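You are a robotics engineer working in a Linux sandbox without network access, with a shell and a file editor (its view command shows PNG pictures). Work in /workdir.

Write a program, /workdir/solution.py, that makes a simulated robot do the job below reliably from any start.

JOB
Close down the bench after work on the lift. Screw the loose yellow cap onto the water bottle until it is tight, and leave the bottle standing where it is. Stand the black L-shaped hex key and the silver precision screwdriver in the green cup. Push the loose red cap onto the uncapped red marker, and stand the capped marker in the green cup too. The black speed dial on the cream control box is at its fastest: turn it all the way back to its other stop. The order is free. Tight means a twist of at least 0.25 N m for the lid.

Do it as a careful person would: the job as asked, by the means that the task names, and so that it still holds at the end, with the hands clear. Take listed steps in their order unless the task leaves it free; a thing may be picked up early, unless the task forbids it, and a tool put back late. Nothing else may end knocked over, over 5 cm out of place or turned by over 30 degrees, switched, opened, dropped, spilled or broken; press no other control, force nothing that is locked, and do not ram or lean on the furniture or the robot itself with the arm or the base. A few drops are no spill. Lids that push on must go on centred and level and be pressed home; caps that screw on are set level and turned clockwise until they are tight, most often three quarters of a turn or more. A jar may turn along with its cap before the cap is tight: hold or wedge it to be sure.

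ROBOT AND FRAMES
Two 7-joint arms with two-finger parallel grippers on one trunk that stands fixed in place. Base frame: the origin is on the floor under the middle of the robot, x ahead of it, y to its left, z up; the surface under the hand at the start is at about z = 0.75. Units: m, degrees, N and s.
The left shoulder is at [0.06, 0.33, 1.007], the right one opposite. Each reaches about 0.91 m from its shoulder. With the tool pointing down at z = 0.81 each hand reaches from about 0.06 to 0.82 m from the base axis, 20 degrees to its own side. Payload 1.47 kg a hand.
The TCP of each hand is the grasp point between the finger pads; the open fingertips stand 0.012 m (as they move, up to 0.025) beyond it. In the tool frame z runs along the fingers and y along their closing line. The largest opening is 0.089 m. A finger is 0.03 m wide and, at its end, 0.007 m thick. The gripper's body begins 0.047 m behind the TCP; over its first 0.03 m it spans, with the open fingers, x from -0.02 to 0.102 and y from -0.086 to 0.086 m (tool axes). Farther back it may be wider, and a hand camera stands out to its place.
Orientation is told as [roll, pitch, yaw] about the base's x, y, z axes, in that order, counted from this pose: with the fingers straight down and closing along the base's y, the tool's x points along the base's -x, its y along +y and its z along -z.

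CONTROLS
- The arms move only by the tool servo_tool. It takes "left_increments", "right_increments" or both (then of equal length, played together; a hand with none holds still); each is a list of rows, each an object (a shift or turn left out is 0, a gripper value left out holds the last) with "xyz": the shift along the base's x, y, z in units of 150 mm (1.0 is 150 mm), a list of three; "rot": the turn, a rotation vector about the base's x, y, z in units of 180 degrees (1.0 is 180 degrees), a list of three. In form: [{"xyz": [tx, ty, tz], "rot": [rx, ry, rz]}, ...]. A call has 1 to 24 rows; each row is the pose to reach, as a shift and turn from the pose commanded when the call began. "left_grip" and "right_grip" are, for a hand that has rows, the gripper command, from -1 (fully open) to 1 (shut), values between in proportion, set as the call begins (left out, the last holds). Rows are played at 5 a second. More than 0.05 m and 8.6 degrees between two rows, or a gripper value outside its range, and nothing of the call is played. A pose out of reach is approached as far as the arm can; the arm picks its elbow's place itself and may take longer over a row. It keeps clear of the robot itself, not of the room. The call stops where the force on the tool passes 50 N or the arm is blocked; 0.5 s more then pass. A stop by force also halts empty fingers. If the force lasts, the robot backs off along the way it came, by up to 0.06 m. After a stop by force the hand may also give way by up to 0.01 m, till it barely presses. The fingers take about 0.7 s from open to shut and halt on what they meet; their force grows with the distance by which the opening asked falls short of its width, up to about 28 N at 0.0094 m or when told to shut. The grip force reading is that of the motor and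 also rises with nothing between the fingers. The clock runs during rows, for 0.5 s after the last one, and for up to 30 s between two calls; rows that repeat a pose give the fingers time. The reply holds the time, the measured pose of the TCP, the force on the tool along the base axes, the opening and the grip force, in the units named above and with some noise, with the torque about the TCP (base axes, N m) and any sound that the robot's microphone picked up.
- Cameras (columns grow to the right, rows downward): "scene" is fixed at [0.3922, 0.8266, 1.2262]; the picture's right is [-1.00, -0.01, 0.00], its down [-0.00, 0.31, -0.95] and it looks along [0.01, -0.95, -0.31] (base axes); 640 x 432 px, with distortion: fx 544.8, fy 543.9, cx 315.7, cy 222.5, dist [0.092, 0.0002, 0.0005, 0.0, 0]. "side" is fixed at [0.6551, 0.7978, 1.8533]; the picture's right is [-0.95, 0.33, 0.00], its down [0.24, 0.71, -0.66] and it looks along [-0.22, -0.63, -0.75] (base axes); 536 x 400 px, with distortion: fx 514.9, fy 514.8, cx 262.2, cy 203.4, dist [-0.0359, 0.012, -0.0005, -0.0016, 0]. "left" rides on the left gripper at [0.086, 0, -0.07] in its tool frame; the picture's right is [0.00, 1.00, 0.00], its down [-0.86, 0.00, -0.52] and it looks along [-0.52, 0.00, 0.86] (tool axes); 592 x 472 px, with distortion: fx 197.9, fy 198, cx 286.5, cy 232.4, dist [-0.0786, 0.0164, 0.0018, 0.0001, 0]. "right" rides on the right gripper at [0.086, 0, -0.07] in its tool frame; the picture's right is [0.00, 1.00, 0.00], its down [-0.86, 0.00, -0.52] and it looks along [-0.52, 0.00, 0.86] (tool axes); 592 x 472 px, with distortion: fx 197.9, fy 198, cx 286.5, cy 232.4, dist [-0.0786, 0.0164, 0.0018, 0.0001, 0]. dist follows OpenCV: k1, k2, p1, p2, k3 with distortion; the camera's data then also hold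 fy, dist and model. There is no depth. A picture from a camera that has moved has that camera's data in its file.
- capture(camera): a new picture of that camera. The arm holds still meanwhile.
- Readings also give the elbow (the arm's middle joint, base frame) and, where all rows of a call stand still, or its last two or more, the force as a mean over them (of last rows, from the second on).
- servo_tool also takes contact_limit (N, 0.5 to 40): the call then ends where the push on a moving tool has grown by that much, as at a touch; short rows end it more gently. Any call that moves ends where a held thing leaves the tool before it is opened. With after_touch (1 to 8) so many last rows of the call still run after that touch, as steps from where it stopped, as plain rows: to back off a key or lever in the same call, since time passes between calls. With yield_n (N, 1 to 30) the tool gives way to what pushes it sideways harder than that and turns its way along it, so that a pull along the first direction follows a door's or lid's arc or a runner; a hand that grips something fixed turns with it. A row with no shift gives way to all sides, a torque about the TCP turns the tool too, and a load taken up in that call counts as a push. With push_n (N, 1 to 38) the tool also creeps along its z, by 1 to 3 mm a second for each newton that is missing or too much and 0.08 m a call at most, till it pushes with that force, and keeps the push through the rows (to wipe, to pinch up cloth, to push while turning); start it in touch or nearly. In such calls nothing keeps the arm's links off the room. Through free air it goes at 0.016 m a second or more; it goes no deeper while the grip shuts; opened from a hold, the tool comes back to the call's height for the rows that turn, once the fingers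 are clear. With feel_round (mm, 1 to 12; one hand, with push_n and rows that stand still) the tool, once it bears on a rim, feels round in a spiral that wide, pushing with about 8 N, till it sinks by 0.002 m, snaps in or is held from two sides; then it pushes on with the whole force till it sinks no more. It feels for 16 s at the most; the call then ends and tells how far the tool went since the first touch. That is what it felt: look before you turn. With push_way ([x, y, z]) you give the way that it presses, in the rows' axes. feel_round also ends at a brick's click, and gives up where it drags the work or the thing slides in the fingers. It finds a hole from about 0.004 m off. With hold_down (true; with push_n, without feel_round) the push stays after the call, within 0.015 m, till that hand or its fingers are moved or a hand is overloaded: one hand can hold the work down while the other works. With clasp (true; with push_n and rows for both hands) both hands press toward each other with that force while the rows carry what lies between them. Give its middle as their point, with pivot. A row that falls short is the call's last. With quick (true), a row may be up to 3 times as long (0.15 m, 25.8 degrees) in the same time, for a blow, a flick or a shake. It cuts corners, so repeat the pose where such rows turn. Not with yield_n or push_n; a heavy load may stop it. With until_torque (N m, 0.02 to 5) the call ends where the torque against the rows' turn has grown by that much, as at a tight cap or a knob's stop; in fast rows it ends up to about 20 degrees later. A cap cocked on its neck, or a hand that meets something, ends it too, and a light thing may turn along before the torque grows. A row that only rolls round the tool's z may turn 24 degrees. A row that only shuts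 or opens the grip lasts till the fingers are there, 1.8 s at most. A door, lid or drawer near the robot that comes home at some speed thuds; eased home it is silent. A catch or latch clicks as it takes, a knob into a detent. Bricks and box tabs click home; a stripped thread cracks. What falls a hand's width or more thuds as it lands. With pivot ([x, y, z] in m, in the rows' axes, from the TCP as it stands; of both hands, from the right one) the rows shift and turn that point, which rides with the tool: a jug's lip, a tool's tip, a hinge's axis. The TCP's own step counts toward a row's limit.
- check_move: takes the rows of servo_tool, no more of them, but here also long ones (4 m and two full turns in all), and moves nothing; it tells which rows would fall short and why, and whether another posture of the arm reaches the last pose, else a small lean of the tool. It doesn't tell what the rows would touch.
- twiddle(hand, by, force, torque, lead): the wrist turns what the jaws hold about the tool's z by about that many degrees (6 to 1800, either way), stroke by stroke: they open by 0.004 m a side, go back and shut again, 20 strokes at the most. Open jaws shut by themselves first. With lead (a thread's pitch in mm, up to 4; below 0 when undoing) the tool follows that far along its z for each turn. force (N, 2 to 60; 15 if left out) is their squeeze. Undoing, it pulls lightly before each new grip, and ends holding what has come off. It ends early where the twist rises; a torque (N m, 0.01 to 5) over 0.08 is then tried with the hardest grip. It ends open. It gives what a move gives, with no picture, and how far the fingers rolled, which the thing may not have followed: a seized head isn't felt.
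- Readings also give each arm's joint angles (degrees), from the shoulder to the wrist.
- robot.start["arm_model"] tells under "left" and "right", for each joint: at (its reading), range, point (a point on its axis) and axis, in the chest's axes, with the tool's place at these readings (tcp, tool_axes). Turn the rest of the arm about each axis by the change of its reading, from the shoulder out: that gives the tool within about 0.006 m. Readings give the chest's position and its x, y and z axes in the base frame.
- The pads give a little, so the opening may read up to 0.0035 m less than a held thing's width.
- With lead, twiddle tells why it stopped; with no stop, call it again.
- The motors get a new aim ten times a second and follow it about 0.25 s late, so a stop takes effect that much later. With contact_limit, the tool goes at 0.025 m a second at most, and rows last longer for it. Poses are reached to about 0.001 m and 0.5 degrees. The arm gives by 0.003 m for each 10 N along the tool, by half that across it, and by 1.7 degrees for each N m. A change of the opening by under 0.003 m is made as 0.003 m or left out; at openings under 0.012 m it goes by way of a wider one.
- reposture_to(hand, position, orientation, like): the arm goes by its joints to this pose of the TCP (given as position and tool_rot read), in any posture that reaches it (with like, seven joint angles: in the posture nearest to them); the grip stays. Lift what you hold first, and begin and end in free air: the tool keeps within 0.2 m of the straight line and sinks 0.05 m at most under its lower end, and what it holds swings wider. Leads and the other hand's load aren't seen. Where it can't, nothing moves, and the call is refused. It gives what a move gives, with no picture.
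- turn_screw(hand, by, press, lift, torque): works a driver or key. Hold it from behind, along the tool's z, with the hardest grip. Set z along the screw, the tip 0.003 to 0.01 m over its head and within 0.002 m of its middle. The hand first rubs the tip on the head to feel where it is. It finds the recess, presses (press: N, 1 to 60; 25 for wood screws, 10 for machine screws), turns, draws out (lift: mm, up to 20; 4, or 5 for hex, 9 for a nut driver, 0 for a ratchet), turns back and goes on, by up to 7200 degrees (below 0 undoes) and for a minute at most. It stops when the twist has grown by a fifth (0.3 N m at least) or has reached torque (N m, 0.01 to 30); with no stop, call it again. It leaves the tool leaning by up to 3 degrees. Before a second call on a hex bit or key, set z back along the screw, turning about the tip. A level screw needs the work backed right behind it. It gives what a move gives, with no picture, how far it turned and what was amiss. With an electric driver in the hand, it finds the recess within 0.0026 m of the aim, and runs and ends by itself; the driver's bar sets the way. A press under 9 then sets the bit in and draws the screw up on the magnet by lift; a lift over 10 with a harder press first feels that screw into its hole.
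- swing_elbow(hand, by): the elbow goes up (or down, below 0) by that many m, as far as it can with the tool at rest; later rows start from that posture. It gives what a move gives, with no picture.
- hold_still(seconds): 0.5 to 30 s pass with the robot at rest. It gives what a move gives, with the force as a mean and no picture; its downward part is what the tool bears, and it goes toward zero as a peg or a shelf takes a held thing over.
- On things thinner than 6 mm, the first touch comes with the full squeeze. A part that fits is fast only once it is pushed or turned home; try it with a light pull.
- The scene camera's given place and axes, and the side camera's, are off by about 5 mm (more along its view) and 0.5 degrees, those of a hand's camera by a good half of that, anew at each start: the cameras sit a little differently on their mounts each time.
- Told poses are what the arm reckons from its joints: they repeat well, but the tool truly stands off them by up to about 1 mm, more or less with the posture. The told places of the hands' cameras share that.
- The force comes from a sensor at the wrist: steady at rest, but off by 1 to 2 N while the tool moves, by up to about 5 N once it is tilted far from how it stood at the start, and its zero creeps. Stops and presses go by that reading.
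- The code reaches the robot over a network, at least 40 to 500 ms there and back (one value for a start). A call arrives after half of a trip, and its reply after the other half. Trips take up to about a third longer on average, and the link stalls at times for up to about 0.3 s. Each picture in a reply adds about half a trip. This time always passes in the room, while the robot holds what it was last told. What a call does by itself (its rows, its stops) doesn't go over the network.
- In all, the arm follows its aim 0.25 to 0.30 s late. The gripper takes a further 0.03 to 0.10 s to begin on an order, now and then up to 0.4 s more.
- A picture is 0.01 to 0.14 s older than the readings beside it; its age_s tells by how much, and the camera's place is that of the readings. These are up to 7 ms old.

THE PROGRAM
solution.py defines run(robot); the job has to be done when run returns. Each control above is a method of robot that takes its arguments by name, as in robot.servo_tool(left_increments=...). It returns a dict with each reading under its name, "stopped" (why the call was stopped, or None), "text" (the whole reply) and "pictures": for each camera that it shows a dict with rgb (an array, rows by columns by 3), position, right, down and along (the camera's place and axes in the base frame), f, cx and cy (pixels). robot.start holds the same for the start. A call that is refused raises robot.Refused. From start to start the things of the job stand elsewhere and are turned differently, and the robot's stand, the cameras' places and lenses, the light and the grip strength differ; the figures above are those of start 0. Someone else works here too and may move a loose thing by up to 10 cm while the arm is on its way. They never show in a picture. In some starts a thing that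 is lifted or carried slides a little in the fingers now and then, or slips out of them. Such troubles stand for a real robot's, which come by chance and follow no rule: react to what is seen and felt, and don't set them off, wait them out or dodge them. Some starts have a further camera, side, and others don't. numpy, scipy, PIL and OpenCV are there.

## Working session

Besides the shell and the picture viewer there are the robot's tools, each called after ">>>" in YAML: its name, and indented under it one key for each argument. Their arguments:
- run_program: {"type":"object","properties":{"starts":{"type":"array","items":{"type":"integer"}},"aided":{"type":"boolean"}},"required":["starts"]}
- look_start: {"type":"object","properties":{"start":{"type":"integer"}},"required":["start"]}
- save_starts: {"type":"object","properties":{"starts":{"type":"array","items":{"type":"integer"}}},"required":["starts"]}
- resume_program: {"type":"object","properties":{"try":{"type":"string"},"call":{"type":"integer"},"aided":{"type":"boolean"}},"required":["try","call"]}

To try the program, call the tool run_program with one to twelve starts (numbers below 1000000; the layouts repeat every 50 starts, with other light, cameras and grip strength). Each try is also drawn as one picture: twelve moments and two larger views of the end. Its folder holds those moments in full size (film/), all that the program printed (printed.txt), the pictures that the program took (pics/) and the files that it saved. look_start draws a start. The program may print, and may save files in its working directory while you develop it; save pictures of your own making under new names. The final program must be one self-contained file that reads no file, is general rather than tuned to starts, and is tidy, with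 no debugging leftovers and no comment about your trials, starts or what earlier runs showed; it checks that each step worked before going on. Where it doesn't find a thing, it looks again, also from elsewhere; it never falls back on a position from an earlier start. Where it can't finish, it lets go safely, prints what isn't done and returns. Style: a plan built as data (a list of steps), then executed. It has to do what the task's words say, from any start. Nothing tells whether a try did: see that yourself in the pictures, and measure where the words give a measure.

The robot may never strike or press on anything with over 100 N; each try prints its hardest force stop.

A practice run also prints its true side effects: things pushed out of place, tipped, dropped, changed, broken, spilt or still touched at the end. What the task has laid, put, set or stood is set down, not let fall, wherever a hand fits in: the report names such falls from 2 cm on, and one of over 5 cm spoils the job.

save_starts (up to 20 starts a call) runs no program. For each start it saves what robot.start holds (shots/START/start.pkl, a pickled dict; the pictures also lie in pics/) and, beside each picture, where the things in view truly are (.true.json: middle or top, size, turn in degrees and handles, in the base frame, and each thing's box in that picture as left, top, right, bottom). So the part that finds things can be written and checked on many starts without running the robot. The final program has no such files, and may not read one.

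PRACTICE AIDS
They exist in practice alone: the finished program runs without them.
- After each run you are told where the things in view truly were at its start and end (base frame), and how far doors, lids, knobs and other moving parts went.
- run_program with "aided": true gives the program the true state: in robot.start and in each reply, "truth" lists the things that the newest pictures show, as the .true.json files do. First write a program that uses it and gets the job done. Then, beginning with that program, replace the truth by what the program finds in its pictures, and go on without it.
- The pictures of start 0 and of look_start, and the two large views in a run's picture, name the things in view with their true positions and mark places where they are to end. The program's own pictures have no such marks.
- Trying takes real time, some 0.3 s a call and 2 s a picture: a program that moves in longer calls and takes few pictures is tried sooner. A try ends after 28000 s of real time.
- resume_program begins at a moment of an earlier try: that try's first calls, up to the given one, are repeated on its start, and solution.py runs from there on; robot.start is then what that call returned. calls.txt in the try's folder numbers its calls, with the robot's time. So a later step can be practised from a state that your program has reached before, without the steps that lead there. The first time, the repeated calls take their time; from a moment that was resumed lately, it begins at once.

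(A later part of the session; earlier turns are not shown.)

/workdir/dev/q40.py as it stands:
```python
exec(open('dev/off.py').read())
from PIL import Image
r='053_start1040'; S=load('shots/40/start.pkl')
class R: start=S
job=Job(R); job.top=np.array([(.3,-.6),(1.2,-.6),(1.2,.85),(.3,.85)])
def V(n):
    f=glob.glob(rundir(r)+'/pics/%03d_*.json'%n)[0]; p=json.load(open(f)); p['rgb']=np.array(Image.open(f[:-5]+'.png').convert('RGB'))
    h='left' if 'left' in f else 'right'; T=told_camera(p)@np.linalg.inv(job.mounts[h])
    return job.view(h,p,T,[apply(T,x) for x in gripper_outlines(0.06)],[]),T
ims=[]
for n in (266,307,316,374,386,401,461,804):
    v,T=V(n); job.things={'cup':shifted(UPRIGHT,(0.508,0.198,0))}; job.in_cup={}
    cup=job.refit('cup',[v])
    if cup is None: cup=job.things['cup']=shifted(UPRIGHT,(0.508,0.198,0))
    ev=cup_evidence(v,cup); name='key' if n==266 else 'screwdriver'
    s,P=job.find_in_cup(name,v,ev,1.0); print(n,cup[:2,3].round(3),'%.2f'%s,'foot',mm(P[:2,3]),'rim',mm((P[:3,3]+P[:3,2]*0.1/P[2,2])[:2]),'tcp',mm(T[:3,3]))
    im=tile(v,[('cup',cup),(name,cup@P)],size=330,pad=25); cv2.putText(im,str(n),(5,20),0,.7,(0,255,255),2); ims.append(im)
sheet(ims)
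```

```bash
cd /workdir; cat src/g_job.py
```

```text
# ---------------------------------------------------------------- the job

SNUG, TIGHT, TIGHTEN_TO = 0.2, 0.3, 0.4     # N m on the lid
LEAST_TURN = 100.0                          # a lid that binds within fewer degrees is cocked
GIVE = 0.035                                # by which arms and grips may yield while the cap is pressed home
OVERHANG = 0.095                            # nearer to the cup's axis, what leans out of it is in a hand's way


def inside_cup(spheres):
    """By how much the spheres, in the cup's frame, keep inside its wall where they are below its rim."""
    height = spheres[..., 2] / CUP_HEIGHT
    room = CUP_FOOT - 0.001 + (CUP_RIM - CUP_FOOT) * height - np.linalg.norm(spheres[..., :2], axis=-1)
    return np.where(height < 1, room - spheres[..., 3], 1.0).min(-1)


def from_cup_wall(spheres):
    height = np.minimum(spheres[..., 2], CUP_HEIGHT)
    beside = CUP_FOOT + (CUP_RIM - CUP_FOOT) * height / CUP_HEIGHT - np.linalg.norm(spheres[..., :2], axis=-1)
    return (np.hypot(beside, spheres[..., 2] - height) - spheres[..., 3]).min(-1)


def standing_in_cup(shape, upward, feet, tops, spins):
    """Poses, in the cup's frame, of a thing that stands on its floor at feet and points to tops at its rim's height."""
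    foot = shape.outline[:, 2].max() if upward < 0 else 0.0
    T = frame(feet, upward * (tops + CUP_HEIGHT * Z - feet), X) @ turn(Z, spins) @ pose(-foot * Z)
    return shifted(T, Z * (CUP_FLOOR - apply(T, shape.outline[::3])[..., 2].min(-1, keepdims=True)))


def way_out(name, spots):
    """The shift per metre of rise that draws a thing out of the cup; a round one goes along its axis, off the rim."""
    slopes = spots[..., :3, 2] / spots[..., 2:3, 2]
    at_rim = (spots[..., :3, 3] + slopes * (CUP_HEIGHT - spots[..., 2:3, 3])) * (1, 1, 0)
    too_far = np.maximum(np.linalg.norm(at_rim, axis=-1, keepdims=True) - (CUP_RIM - PEN_RADIUS - 0.009), 0.0)
    return slopes - unit(at_rim) * too_far / CUP_HEIGHT if SHAPES[name].round else Z


class Job(Handler):
    """The steps of the job. Each can be begun again after a Trouble."""

    def __init__(self, robot):
        super().__init__(robot)
        self.holder, self.tried_holders, self.lid_turn, self.dial, self.snags = None, [], 0.0, -DIAL_SWING, []

    # ---- the bottle

    def over_neck(self, sides):
        """Upright tool poses with the fingers round the lid as it sits on the bottle."""
        height = LID_LOOSE + 0.0045 + fingertip(WIDTHS["lid"])
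        return tool(self.things["bottle"][:3, 3] + height * Z, sides)

    def bottle_holds(self, hand, *leave_out):
        """Tool poses that hold the bottle from various sides with the neck in view, and their merits, best first."""
        sides, lean, height = self.random.uniform((0, 85, 0.118), (10, 91, 0.125), (36 * 12, 3)).T
        sides = sides + np.repeat(np.arange(0.0, 360.0, 10.0), 12)
        poses = tool(self.things["bottle"][:3, 3] + height[:, None] * Z, sides, lean) @ pose(-0.007 * Z)
        space, turner = self.space(hand, leave_out, FULL_OPEN, loaded=False), self.rig.arms[OTHER[hand]]
        befores = poses @ pose(-0.075 * Z)
        merits = space.merits(poses) + 0.5 * space.merits(befores) + 0.2 * space.merits(shifted(befores, 0.1 * Z))
        best = 12 * np.arange(36) + merits.reshape(36, 12).argmax(1)
        poses, merits = poses[best], merits[best]
        turning = self.over_neck(np.arange(-180.0, 180.0, 30.0))
        postures, comfort = turner.solve(turning)
        turning_arm = np.concatenate([turner.link_spheres(postures)[comfort.argmax()],
                                      moved_spheres(turning, gripper_spheres(0.04)[:7]).reshape(-1, 4)])
        links = space.arm.link_spheres(space.arm.solve(poses)[0])
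        room, from_base = least_gap(links, turning_arm), least_gap(links, np.r_[turner.shoulder, 0.0][None])
        merits += 15 * np.minimum(room, 0.1) + 10 * np.minimum(from_base, 0.3) + 3 * min(comfort.max(), 0.35)
        best = best_first(np.where((room > 0.02) & (comfort.max() > 0), merits, -np.inf), 8)
        return poses[best], merits[best]

    def hold_bottle(self, hand):
        for _ in range(4):
            last = self.locate("bottle")
            self.make_way(OTHER[hand], last[:3, 3])
            holds = self.bottle_holds(hand)[0]
            befores = holds @ pose(-0.075 * Z)
            k = self.go(hand, shifted(befores, 0.1 * Z), FULL_OPEN, lambda k: np.array([befores[k], holds[k]]))
            if k is None:
                break
            for goal in (befores[k], holds[k]):
                views = [self.look(hand)]
                self.notice_changes(views, "bottle")
                T = self.refit_bottle(views)
                if T is None or apart("bottle", last, T) > 0.015:
                    break
                if self.line(hand, shifted(goal, (T - last)[:3, 3]), step=0.005, contact_limit=4.0):
                    self.line(hand, befores[k], step=0.02)
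                    break
            else:
                self.holder = hand
                self.fingers(hand, 2 * BOTTLE_RADIUS + 0.006)
                self.fingers(hand, 0.0)
                if abs(self.rig.opening(hand) - 2 * BOTTLE_RADIUS) < 0.008:
                    return
                self.free_bottle()
        raise Trouble("found no way to hold the bottle")

    def refit_bottle(self, views):
        """Finds the bottle by its neck where that is near and plain to see, else, if it stands free, by all of it."""
        neck, cleared = SHAPES["neck"], self.without_others(views, "bottle")
        T = refine(neck, self.things["bottle"], cleared, (0.003 * X, 0.003 * Y, 0.001 * Z))
        if match_of(neck, T, cleared) > neck.least_match:
            self.things["bottle"] = shifted(T, (TABLE - T[2, 3]) * Z)
        elif not self.holder:
            return self.refit("bottle", views)
        return self.things["bottle"]

    def free_bottle(self):
        if self.holder:
            hand, self.holder = self.holder, None
            self.fingers(hand, FULL_OPEN)
            self.line(hand, self.rig.pose(hand) @ pose(-0.075 * Z), step=0.02)

    def seats(self, grip, rise):
        """Tool poses that have the lid level over the neck, turned every way."""
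        return (shifted(self.things["bottle"], (BOTTLE_HEIGHT + rise) * Z) @ turn(Z, np.arange(0.0, 360.0, 5.0))
                @ np.linalg.inv(grip))

    def without_ring(self, views):
        return [view.hiding(alike=pieces_of("neck", self.things["bottle"])[:1]) for view in views]

    def look_at_lid(self, hand, and_neck=False):
        views = [self.look(hand), self.look(self.holder)]
        if and_neck:
            self.refit_bottle(views)
        if patches_of(SHAPES["lid"], self.carried(hand), self.without_others(views[1:], "lid", "bottle"), 0.9):
            self.refit_load(hand, [view.unglared("yellow") for view in self.without_ring(views)], "bottle")
        return self.carried(hand)

    def sits_well(self, lid):
        offset = lid[:3, 3] - self.things["bottle"][:3, 3]
        return np.linalg.norm(offset[:2]) < 0.006 and offset[2] < LID_LOOSE + 0.0025 and lid[2, 2] > 0.993

    def sink_lid(self, hand, reach):
        """Aims the lid at the neck and lowers it, feeling round so many mm if it stands up; True if it sits well."""
        for looks in range(3):
            lid = self.look_at_lid(hand, and_neck=looks == 0)
            level = frame(self.things["bottle"][:3, 3] + (BOTTLE_HEIGHT + 0.003) * Z, Z, lid[:3, 0])
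            self.line(hand, level @ np.linalg.inv(self.held[hand][1]), step=0.004, contact_limit=3.0)
            if apart("lid", lid, level) < 0.002:
                break
        self.shift(hand, -0.014 * Z, step=0.0012, contact_limit=3.0)
        if not self.sits_well(self.carried(hand)):
            self.press(hand, -Z, 8.0, feel_round=reach)
        return self.sits_well(self.look_at_lid(hand))

    def seat_lid(self, hand):
        """Sets the held lid level on the neck, turned so that the holder sees it past the fingers, and lets go."""
        seats = self.seats(self.held[hand][1], 0.016)
        across = abs(seats[:, :3, 0] @ self.rig.pose(self.holder)[:3, 1])
        best = best_first(self.space(hand).merits(seats) - 4 * abs(across - 0.5), 24)[::3]
        there = self.go(hand, seats[best], onward=lambda k: shifted(seats[best[k]], -0.026 * Z)[None]) is not None
        for reach in (4.0, 5.0, 7.0) if there else ():
            if self.sink_lid(hand, reach):
                self.things["lid"] = self.carried(hand)
                return self.leave_lid(hand)
            self.shift(hand, 0.02 * Z, step=0.004)
        self.free_bottle()
        self.set_down(hand)
        raise Trouble("could not set the lid on the neck")

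    def leave_lid(self, hand):
        self.release(hand)
        self.shift(hand, 0.025 * Z)

    def lid_on_neck(self):
        """The lid's pose if the hands see it on the neck, else None."""
        shape, seat = SHAPES["lid in hand"], shifted(self.things["bottle"], LID_LOOSE * Z)
        self.things["lid"] = seat
        views = self.without_ring(self.without_others([self.look(hand) for hand in HANDS], "lid", "bottle"))
        sight = unit(self.rig.pose(self.holder)[:3, 2] * (1, 1, 0))
        self.things["lid"] = refine(shape, seat, views, (0.002 * X, 0.002 * Y, 0.002 * Z), [0.08 * sight])
        if match_of(shape, self.things["lid"], views) < shape.least_match:
            self.fallen["lid"] = self.things.pop("lid")[:3, 3]
        return self.things.get("lid")

    def grip_lid(self, hand):
        """Shuts the upright fingers on the lid, with the wrist wound back; gives the twist that is read with none."""
        arm, starts = self.rig.arms[hand], self.over_neck(np.arange(-180.0, 180.0, 5.0))
        postures, comfort = arm.solve(starts)
        best = best_first(np.where(comfort > 0.1, -arm.roll * postures[:, 6], -np.inf), 30)[::3]
        k = self.go(hand, shifted(starts[best], 0.025 * Z), WIDTHS["lid"] + 0.012,
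                    lambda k: starts[best[k]] @ turn(Z, np.arange(0.0, 130.0, 15.0)))
        if k is None or self.line(hand, starts[best[k]], step=0.005, contact_limit=4.0):
            raise Trouble("found no way to grip the lid on the bottle")
        at_rest = self.rig.moment(hand)[2]
        self.fingers(hand, 0.0)
        if abs(self.rig.opening(hand) - WIDTHS["lid"]) > 0.003:
            raise Trouble("the fingers missed the lid on the bottle")
        return at_rest

    def twist_lid(self, hand, angles, **options):
        T = self.rig.pose(hand)
        stopped = self.play(hand, turned(T, T[:3, 3], Z, -np.asarray(angles)), **options)
        self.lid_turn -= np.degrees(difference(T, self.rig.pose(hand))[1][2])
        return stopped

    def turn_lid(self, hand, at_rest):
        """Turns the gripped lid clockwise as far as the wrist goes; True if it took the torque before that.

        A stop by torque lets the hand spring back, so the last degrees go in steps, each with the twist read.
        """
        def room():
            return 168 - self.rig.arms[hand].roll * np.degrees(self.rig.joints(hand)[6])

        for _ in range(3):
            if room() < 24:
                return False
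            if self.twist_lid(hand, np.arange(8.0, min(161.0, room() - 4), 8.0), push_n=6.0, until_torque=SNUG):
                break
        twists = [0.0]
        while twists[-1] < TIGHTEN_TO and len(twists) < 20 and room() > 0:
            self.twist_lid(hand, [2.0] * 3)
            twists.append(self.rig.moment(hand)[2] - at_rest)
        return twists[-1] >= TIGHT

    def lift_lid(self, hand):
        """Turns a gripped lid that does not sit well back, and takes it off unless its thread holds it."""
        if 0 < self.lid_turn < LEAST_TURN:
            self.twist_lid(hand, -np.arange(8.0, self.lid_turn + 16, 8.0))
        T = self.rig.pose(hand)
        if self.shift(hand, 0.014 * Z, step=0.001, contact_limit=8.0):
            self.line(hand, T, step=0.002)
            return self.leave_lid(hand)
        self.held[hand], self.lid_turn = ("lid", centred(np.linalg.inv(T) @ self.things.pop("lid"))), 0.0
        self.shift(hand, 0.015 * Z)

    def screw_lid(self, hand):
        """Seats the lid if need be and turns it, stroke by stroke, until it is tight."""
        for _ in range(6):
            if self.carrier("lid"):
                self.seat_lid(hand)
            if self.lid_on_neck() is None:
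                raise Trouble("the lid is not on the neck")
            well = self.lid_turn > LEAST_TURN or self.sits_well(self.things["lid"])
            at_rest = self.grip_lid(hand)
            well &= self.rig.opening(hand) < WIDTHS["lid"] + 0.001      # a cocked lid holds the fingers wider
            tight = well and self.turn_lid(hand, at_rest)
            if not well or (tight and self.lid_turn < LEAST_TURN) or (not tight and self.lid_turn > 800):
                self.lift_lid(hand)
                continue
            self.leave_lid(hand)
            if tight:
                return
        raise Trouble("the lid does not get tight")

    def close_bottle(self):
        self.locate("bottle")
        merits = {hand: self.bottle_holds(hand, "lid", OTHER[hand])[1].max(initial=-np.inf) + 0.7 * SIDE[hand]
                  - 2.0 * (hand in self.held) - 1.5 * self.tried_holders.count(hand) for hand in HANDS}
        holder = max(HANDS, key=merits.get)
        hand = OTHER[holder]
        self.tried_holders.append(holder)
        if holder in self.held:
            self.set_down(holder)
        if "lid" in self.missing():
            self.survey()
        if "lid" in self.things and self.things["lid"][2, 3] < TABLE + 0.1:
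            space = self.space(hand, ["lid", holder], WIDTHS["lid"])
            self.take("lid", [hand], lambda _, grip: 0.3 * space.merits(self.seats(grip, 0.0)).max())
        self.hold_bottle(holder)
        self.screw_lid(hand)
        self.join("bottle", "lid", "closed bottle")
        self.free_bottle()

    # ---- the dial

    def dial_strokes(self, hand, count=500):
        """Paths along which the fingers, astride the dial's bar, turn it past its slow stop; the best first."""
        box, random = self.things["box"], self.random
        lean, back = random.uniform(-15, 52, count), random.choice((0.0, 180.0), count, p=(0.8, 0.2))
        first, last = random.uniform(-22, 22, (2, count)) * random.choice((0.0, 0.5, 1.0), count)
        part, rolls = np.linspace(0, 1, 22)[:, None], np.maximum(abs(first), abs(last))
        sides = bearing(box[:3, 0]) + self.dial + part * (DIAL_SWING + 13 - self.dial) + back
        paths = np.swapaxes(straddle(at(box, (0, 0, DIAL_TOP - 0.005)), sides, lean, first + part * (last - first),
                                     0.018, TABLE + DIAL_TOP - 0.0125), 0, 1)
        space = self.space(hand, [OTHER[hand]], 0.02)
        merits = -0.08 * rolls - 0.01 * abs(lean - 15) - back / 180
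        for k, rise in ((0, 0.0), (7, 0.0), (14, 0.0), (-1, 0.0), (0, 0.04), (-1, 0.04)):
            usable = np.isfinite(merits)
< truncated lines 283-413 >
...nd: ease["cap", hand] + ease["marker", OTHER[hand]] + 0.3 * (hand == nearer))
        for name, hand in sorted((("marker", OTHER[cap_hand]), ("cap", cap_hand)), key=ease.get):
            if not self.carrier(name):
                self.take(name, [hand])
        return OTHER[cap_hand], cap_hand

    def cap_marker(self):
        marker_hand, cap_hand = self.take_marker_and_cap()
        markers, caps, axes = self.meetings(marker_hand, cap_hand)
        if len(markers):
            self.make_way(cap_hand, markers[0, :3, 3])
        k = self.go(marker_hand, markers)
        if k is None or self.go(cap_hand, shifted(caps[[k]], 0.06 * axes[k]), onward=lambda _: caps[[k]]) is None:
            raise Trouble("found no way to bring cap and marker together")
        for tries in range(4):
            self.aim_cap(marker_hand, cap_hand)
            if self.push_cap(marker_hand, cap_hand, feel=tries > 0):
                return self.keep_capped_marker(marker_hand, cap_hand)
            back = 0.042 - self.cap_gap(marker_hand, cap_hand)
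            self.shift(cap_hand, back * self.carried(marker_hand)[:3, 2], step=0.01)
        raise Trouble("the cap does not go home")

    def keep_capped_marker(self, marker_hand, cap_hand):
        """Lets go with the hand whose grip is in doubt, else with the one that has the worse way to the cup."""
        views = [self.look(marker_hand), self.look(cap_hand)]
        seen = {hand: self.refit_load(hand, views) > 0.35 for hand in (marker_hand, cap_hand)}
        grips = {marker_hand: self.held[marker_hand][1], cap_hand: self.held[cap_hand][1] @ pose(-BARREL_END * Z)}
        merits = {hand: self.cup_merit("capped marker", hand, grips[hand]) for hand in HANDS if "cup" in self.things}
        keeper = max(HANDS, key=lambda hand: (seen[hand], max(merits.get(hand, 0.0), -10.0) + (hand == cap_hand)))
        self.join("marker", "cap", "capped marker")
        self.held = {keeper: ("capped marker", grips[keeper])}
        self.release(OTHER[keeper], 0.02)
        self.line(OTHER[keeper], self.rig.pose(OTHER[keeper]) @ pose(-0.06 * Z), step=0.02)

    # ---- the cup

    def clear_round_cup(self):
        """Moves marker and cap away from where the screwdriver may come to lean over them."""
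        self.let_go()
        for name in ("marker", "cap") if "cap" in self.loose else ():
            if np.linalg.norm((at(self.locate(name), 0.03 * Z) - self.locate("cup")[:3, 3])[:2]) < OVERHANG:
                self.move_aside(name, HANDS)

    def cup_spots(self, name, grip, short):
        """Poses, in the cup's frame, in which the thing leans toward the wall and the hand keeps clear of it."""
        shape, hand, count = SHAPES[name], gripper_spheres(WIDTHS[name] + 0.01), 4000
        upward = 1.0 if np.linalg.inv(grip)[2, 3] > shape.middle[2] else -1.0
        fall, foot, spin, *sides = self.random.uniform((0.004, 0, 0, 0, 0), (0.025, 1, 360, 360, 360), (count, 5)).T
        feet = heading(sides[0]) * 0.02 * np.sqrt(foot)[:, None]
        tops = heading(sides[1]) * (CUP_RIM - WIDTHS[name] / 2 - fall)[:, None]
        spots = standing_in_cup(shape, upward, feet, tops, spin)
        tilt = np.degrees(np.arccos(abs(spots[:, 2, 2])))
        room, spots = inside_cup(moved_spheres(spots, shape.spheres[::2])), shifted(spots, short * Z)
        fits = np.flatnonzero((tilt > 4) & (tilt < 22) & (room > 0.003))
        tools = spots[fits] @ np.linalg.inv(grip)
        gaps, liking = from_cup_wall(moved_spheres(tools, hand)), (np.sqrt(foot) - 0.03 * tilt - 50 * fall)[fits]
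        merits = liking + 150 * np.minimum(gaps, 0.012) + 60 * np.minimum(room[fits], 0.007) - tools[:, 2, 2]
        best = best_first(np.where(gaps > 0.004, merits + self.random.random(len(gaps)), -np.inf), 40)
        spots = turn(Z, self.random.uniform(0, 15, (len(best), 1)) + np.arange(0, 360, 15)) @ spots[fits[best], None]
        spots, merits = spots.reshape(-1, 4, 4), np.repeat(liking[best], 24) - 150 * short
        way = [moved_spheres(shifted(spots, rise * way_out(name, spots)), shape.spheres[::2])
               for rise in np.arange(0, 0.16, 0.02)]
        for inside in self.snags + [moved_spheres(T, SHAPES[other].spheres[::2]) for other, T in self.in_cup.items()]:
            gaps = np.min([least_gap(spheres, inside[inside[:, 2] > 0.012]) for spheres in way], 0)
            merits += 150 * np.minimum(gaps, 0.008) - 2 * (gaps < 0.001)
        return spots, merits

    def cup_goals(self, name, hand, grip):
        """Tool poses that stand the thing in the cup, or as nearly as the hand fits in, and the merit of each."""
        cup = self.locate("cup")
        own = ["marker", "cap", name] if name == "capped marker" else [name]
        space = self.space(hand, own + [OTHER[hand]], WIDTHS[name] + 0.01, loaded=False, doubt=0.0)
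        for short in (0.0, 0.01, 0.035)[:2 + any(WIDTHS[other] > WIDTHS[name] for other in self.in_cup)]:
            spots, merits = self.cup_spots(name, grip, short)
            goals = cup @ spots @ np.linalg.inv(grip)
            merits += space.merits(goals)
            usable = np.isfinite(merits)
            merits[usable] += 0.3 * space.merits(self.drawn_out(name, goals[usable], grip, self.cup_lift()))
            if np.isfinite(merits).any():
                break
        return goals, merits

    def cup_merit(self, name, hand, grip):
        return self.cup_goals(name, hand, grip)[1].max(initial=-np.inf)

    def cup_lift(self):
        """From how far above its place a thing is lowered."""
        tops = [apply(T, SHAPES[name].outline)[:, 2].max() for name, T in self.in_cup.items()]
        return 0.018 + max([CUP_HEIGHT] + tops)

    def drawn_out(self, name, tools, grip, rise):
        return shifted(tools, rise * way_out(name, np.linalg.inv(self.things["cup"]) @ tools @ grip))

    def aim_over_cup(self, hand):
        """Brings the load over the cup and looks at both, from the side too; gives the pose that stands it, or None."""
        name, lift = self.held[hand][0], self.cup_lift()
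        for _ in range(4):
            goals, merits = self.cup_goals(name, hand, self.held[hand][1])
            goals = goals[best_first(merits, 18)[::3]]
            hovers = self.drawn_out(name, goals, self.held[hand][1], lift)
            self.make_way(OTHER[hand], self.things["cup"][:3, 3])
            k = self.go(hand, hovers, onward=lambda k: between(hovers[k], goals[k]))
            if k is None:
                return None
            spot = np.linalg.inv(self.things["cup"]) @ goals[k] @ self.held[hand][1]
            views = [self.look(hand)]
            self.notice_changes(views, "cup")
            if OTHER[hand] not in self.held:
                view = self.watch(OTHER[hand], at(self.carried(hand), SHAPES[name].middle), (25, 60), (0.14, 0.28),
                                  lambda sights: 2.5 * abs(sights @ goals[k, :3, 1]))
                views += [view] if view else []
            self.refit_load(hand, views, "cup")
            if self.refit("cup", views) is not None:
                goal = self.things["cup"] @ spot @ np.linalg.inv(self.held[hand][1])
                space = self.space(hand, opening=WIDTHS[name] + 0.01, loaded=False, doubt=0.0)
                hover = self.drawn_out(name, goal, self.held[hand][1], lift)
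                path = np.array([*between(self.rig.pose(hand), hover, 0.02), *between(hover, goal, 0.02)])
                if (space.hand_gaps(goal) > 0.002 and np.linalg.norm((goal - goals[k])[:3, 3]) < 0.02
                        and self.can_follow(hand, space, path)):
                    self.line(hand, hover, step=0.02)
                    return goal
        raise Trouble("could not take aim at the cup")

    def fell_into_cup(self, name):
        """Whether a thing that fell near the cup is seen in it."""
        return (name in self.fallen and np.linalg.norm((self.fallen[name] - self.locate("cup")[:3, 3])[:2]) < 0.15
                and name in self.look_into_cup("left", name))

    def stand_in_cup(self, name):
        if name in self.missing():
            self.survey()
            if name in self.missing() and self.fell_into_cup(name):
                return
        for _ in range(4):
            hand = self.carrier(name) or self.take(name, HANDS, lambda hand, grip: self.cup_merit(name, hand, grip))
            goal = self.aim_over_cup(hand)
            if goal is None:
                self.set_down(hand)
                continue
            hover, cup = self.rig.pose(hand), self.things["cup"]
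            nearly = self.drawn_out(name, goal, self.held[hand][1], 0.015)
            if not self.line(hand, nearly, step=0.005, contact_limit=3.0):
                self.line(hand, shifted(goal, -0.004 * Z), step=0.0015, contact_limit=2.0)
            spot = np.linalg.inv(cup) @ self.carried(hand)
            foot = min(moved_spheres(spot, SHAPES[name].spheres), key=lambda sphere: sphere[2])
            arrived = foot[2] - foot[3] < CUP_FLOOR + 0.016 or self.rig.pose(hand)[2, 3] < goal[2, 3] + 0.002
            if arrived and match_of(SHAPES["cup"], cup, self.without_others([self.look(hand)], "cup")) > 0.62:
                self.in_cup[name], self.snags = spot, []
                self.release(hand, 0.01)
                self.line(hand, hover, step=0.02)
                return self.check_in_cup(name, hand)
            self.snags += [] if arrived else [foot[None]]
            self.line(hand, hover, step=0.02)
        raise Trouble(f"the {name} does not go down into the cup")

    def find_in_cup(self, name, view, evidence, upward):
        """The pose, in the cup's frame, upright or against the wall, that explains the most evidence; how surely."""
        shape, cup, last = SHAPES[name], self.things["cup"], self.in_cup.get(name)
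        limits = np.array([CUP_FOOT, CUP_FOOT, CUP_RIM, CUP_RIM, 180.0])
        tried = self.random.uniform(-limits, limits, (30000, 5))
        tried[::20, 2:4] = tried[::20, :2]
        for spread in (0.2, 0.12, 0.07, 0.04, 0.02):
            feet, tops = (np.pad(tried[:, k:k + 2], ((0, 0), (0, 1))) for k in (0, 2))
            poses = standing_in_cup(shape, upward, feet, tops, tried[:, 4])
            spheres = moved_spheres(poses, shape.spheres[::2])
            leans = inside_cup(np.where(spheres[..., 2:3] > 0.05, spheres, 1.0)) < 0.005
            upright = (abs(poses[:, 2, 2]) > 0.998) & shape.round
            fits = np.flatnonzero((leans | upright) & (inside_cup(spheres) > -0.003))[:3000]
            gains, sizes = explained(shape, cup @ poses[fits], view, evidence[[int(name != "key"), 2]])
            moved = 0.0 if last is None else np.linalg.norm(
                spheres[fits] - moved_spheres(last, shape.spheres[::2]), axis=-1).mean(-1)
            best = np.argsort(2000 * np.minimum(moved, 0.015) - gains)[:12]
            kept = tried[fits[best]]
            tried = np.concatenate([kept, self.random.normal(np.repeat(kept, 40, 0), spread * limits)])
        return gains[best[0]] / (sizes[best[0]] + 100), poses[fits[best[0]]]

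    def look_into_cup(self, hand, *sought):
        """Finds how the things in the cup stand now, the thick ones first; gives the names of those that it sees."""
        mouth = at(self.locate("cup"), (0, 0, CUP_HEIGHT))
        self.make_way(OTHER[hand], mouth)
        view = self.watch(hand, mouth, (10, 35), (0.09, 0.16), lambda sights: -12 * sights[:, 2]) or self.look(hand)
        names, seen = sorted({*self.in_cup, *sought}, key=WIDTHS.get, reverse=True), []
        if self.refit("cup", [view]) is None:
            return seen
        evidence = cup_evidence(self.without_others([view], "cup", *names)[0], self.things["cup"])
        for name in names:
            upwards = [np.sign(self.in_cup[name][2, 2])] if name in self.in_cup else [1.0, -1.0]
            sureness, T = max((self.find_in_cup(name, view, evidence, upward) for upward in upwards),
                              key=lambda fit: fit[0])
            if sureness > (0.25 if name in self.in_cup else 0.35):
                self.in_cup[name] = T
                seen.append(name)
                evidence *= 1 - cv2.dilate(view.cover(pieces_of(name, self.things["cup"] @ T)), np.ones((7, 7)))
        return seen

    def check_in_cup(self, name, hand):
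        """Makes sure of a thing that was let go in the cup: it is seen in there, or else nowhere round the cup."""
        if name not in self.look_into_cup(hand):
            spot = self.in_cup.pop(name)
            self.survey()
            if name in self.things or "cup" not in self.things:
                raise Trouble(f"the {name} is not in the cup")
            self.in_cup[name] = spot

    # ---- between the steps

    def recover(self):
        """Opens the fingers that carry nothing and lets go of the bottle; frees both hands to look for a lost thing."""
        for hand in HANDS:
            if hand not in self.held and hand != self.holder and self.rig.opening(hand) < 0.04:
                self.release(hand)
        if self.holder and not self.carrier("lid"):
            self.lid_on_neck()
        self.free_bottle()
        if self.lost:
            self.let_go()

    def let_go(self):
        for hand in list(self.held):
            self.set_down(hand)

    def withdraw(self):
        for hand in HANDS:
            self.park(hand)


@dataclass
class Step:
    title: str
    action: str
    arguments: tuple = ()
    after: str = ""


PLAN = [
    Step("screw the lid onto the bottle", "close_bottle"),
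    Step("turn the speed dial to slow", "turn_dial"),
    Step("stand the hex key in the cup", "stand_in_cup", ("key",)),
    Step("make room round the cup", "clear_round_cup"),
    Step("stand the screwdriver in the cup", "stand_in_cup", ("screwdriver",)),
    Step("push the cap onto the marker", "cap_marker"),
    Step("stand the marker in the cup", "stand_in_cup", ("capped marker",), after="push the cap onto the marker"),
]
PASSES, ATTEMPTS = 3, 4     # through the plan, and at each step that is not done in a pass


def attempt(title, action, *arguments):
    try:
        action(*arguments)
        return True
    except Trouble as trouble:
        print(f"{title}: {trouble}")
    except (ArithmeticError, LookupError, TypeError, ValueError, cv2.error) as error:
        print(f"{title}: could not be worked out ({error!r})")
    return False


def run(robot):
    job, done = Job(robot), set()
    attempt("look over the bench", job.survey)
    for step in PLAN * PASSES:
        if step.title in done or (step.after and step.after not in done):
            continue
        for _ in range(ATTEMPTS):
            if attempt(step.title, getattr(job, step.action), *step.arguments):
                done.add(step.title)
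                break
            attempt("get free", job.recover)
        else:
            attempt("let go", job.let_go)
    attempt("withdraw", job.withdraw)
    for step in PLAN:
        print(("done: " if step.title in done else "NOT done: ") + step.title)
```

```bash
cd /workdir; ls runs | tail -14; ls runs/053_start1040 runs/053_start1040/film; cat dev/q41.py; cat dev/mont.py
```

```text
052_start98
052_start99
053_start1001
053_start1006
053_start1010
053_start1014
053_start1019
053_start1023
053_start1027
053_start1031
053_start1033
053_start1036
053_start1040
053_start1045
runs/053_start1040:
calls.txt
film
film.png
pics
printed.txt
solution.py

runs/053_start1040/film:
00_0s.png
01_62s.png
02_95s.png
03_177s.png
04_253s.png
05_349s.png
06_502s.png
07_689s.png
08_904s.png
09_1120s.png
10_1318s.png
11_1480s.png
exec(open('dev/q40.py').read().split('ims=[]')[0])
calls=[l.split() for l in open(rundir(r)+'/calls.txt')]; t={int(c[0]):float(c[1]) for c in calls}; kind={int(c[0]):c[3] for c in calls}
caps=[int(c[0]) for c in calls if c[3]=='capture']; pics=sorted(f.split('/')[-1][:-4] for f in glob.glob(rundir(r)+'/pics/*.png') if '000_' not in f)
v,T=V(316); job.things={'cup':shifted(UPRIGHT,(0.508,0.198,0))}; cup=job.refit('cup',[v]); ev=cup_evidence(v,cup)
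SD=job.find_in_cup('screwdriver',v,ev,1.0)[1]; ev*=1-cv2.dilate(v.cover(pieces_of('screwdriver',cup@SD)),np.ones((7,7))); s,KEY=job.find_in_cup('key',v,ev,1.0); print('key',s,mm(KEY[:3,3]),mm(at(KEY,(0,0,KEY_LENGTH))),mm(at(KEY,(KEY_ARM,0,0))))
cup=shifted(UPRIGHT,(0.508,0.198,0)); job.things={'cup':cup}; job.in_cup={'screwdriver':SD,'key':KEY}
v,T=V(368); grip=frame((0,0,0.025+0.023+0.089),-Z,X); job.held={'left':('capped marker',grip)}
job.rig.state['left_position'],job.rig.state['left_tool_rot']=pose_to_reading(T); print(job.refit_load('left',[v,V(374)[0]],'cup')); grip=job.held['left'][1]; print(grip.round(3))
sh=SHAPES['capped marker']; sd=moved_spheres(SD,SHAPES['screwdriver'].spheres); ky=moved_spheres(KEY,SHAPES['key'].spheres)
for i,(p,c) in enumerate(zip(pics,caps)):
    n=int(p[:3])
    if n<368 or 'left' not in p or i+1>=len(pics) or 'right' not in pics[i+1]: continue
    M=np.linalg.inv(cup)@V(n)[1]@grip; w=way_out('capped marker',shifted(M,-M[:3,2]/M[2,2]*M[2,3])); c2=caps[i+1]
    gaps=[least_gap(moved_spheres(shifted(M,-d*M[:3,2]/M[2,2]),sh.spheres),sd) for d in np.arange(0,M[2,3],0.01)]
    print(n,'foot',mm(M[:3,3]),'axis',M[:3,2].round(2),'gap %.0f at h %.0f'%(1e3*min(gaps),1e3*(M[2,3]-0.01*np.argmin(gaps))),[round(t[k]-t[k-1],1) for k in range(c2+3,c2+6) if kind[k]=='servo_tool'])
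pickle.dump((SD,KEY,grip),open('dev/s40.pkl','wb'))
import sys,cv2,numpy as np
# usage: mont.py out ncols scale file[:x0,y0,x1,y1] ...
out,n,sc=sys.argv[1],int(sys.argv[2]),float(sys.argv[3]); ims=[]
for a in sys.argv[4:]:
    f,_,c=a.partition(':'); im=cv2.imread(f)
    if c:
        x0,y0,x1,y1=map(int,c.split(',')); im=im[y0:y1,x0:x1]
    im=cv2.resize(im,None,fx=sc,fy=sc,interpolation=cv2.INTER_CUBIC if sc>1 else cv2.INTER_AREA)
    cv2.putText(im,f.split('/')[-1][:-4],(3,14),0,0.5,(0,0,255),1); ims.append(im)
H=max(i.shape[0] for i in ims); W=max(i.shape[1] for i in ims)
ims=[cv2.copyMakeBorder(i,0,H-i.shape[0],0,W-i.shape[1],0) for i in ims]
while len(ims)%n: ims.append(ims[0]*0)
cv2.imwrite(out,np.vstack([np.hstack(ims[k:k+n]) for k in range(0,len(ims),n)]))
```

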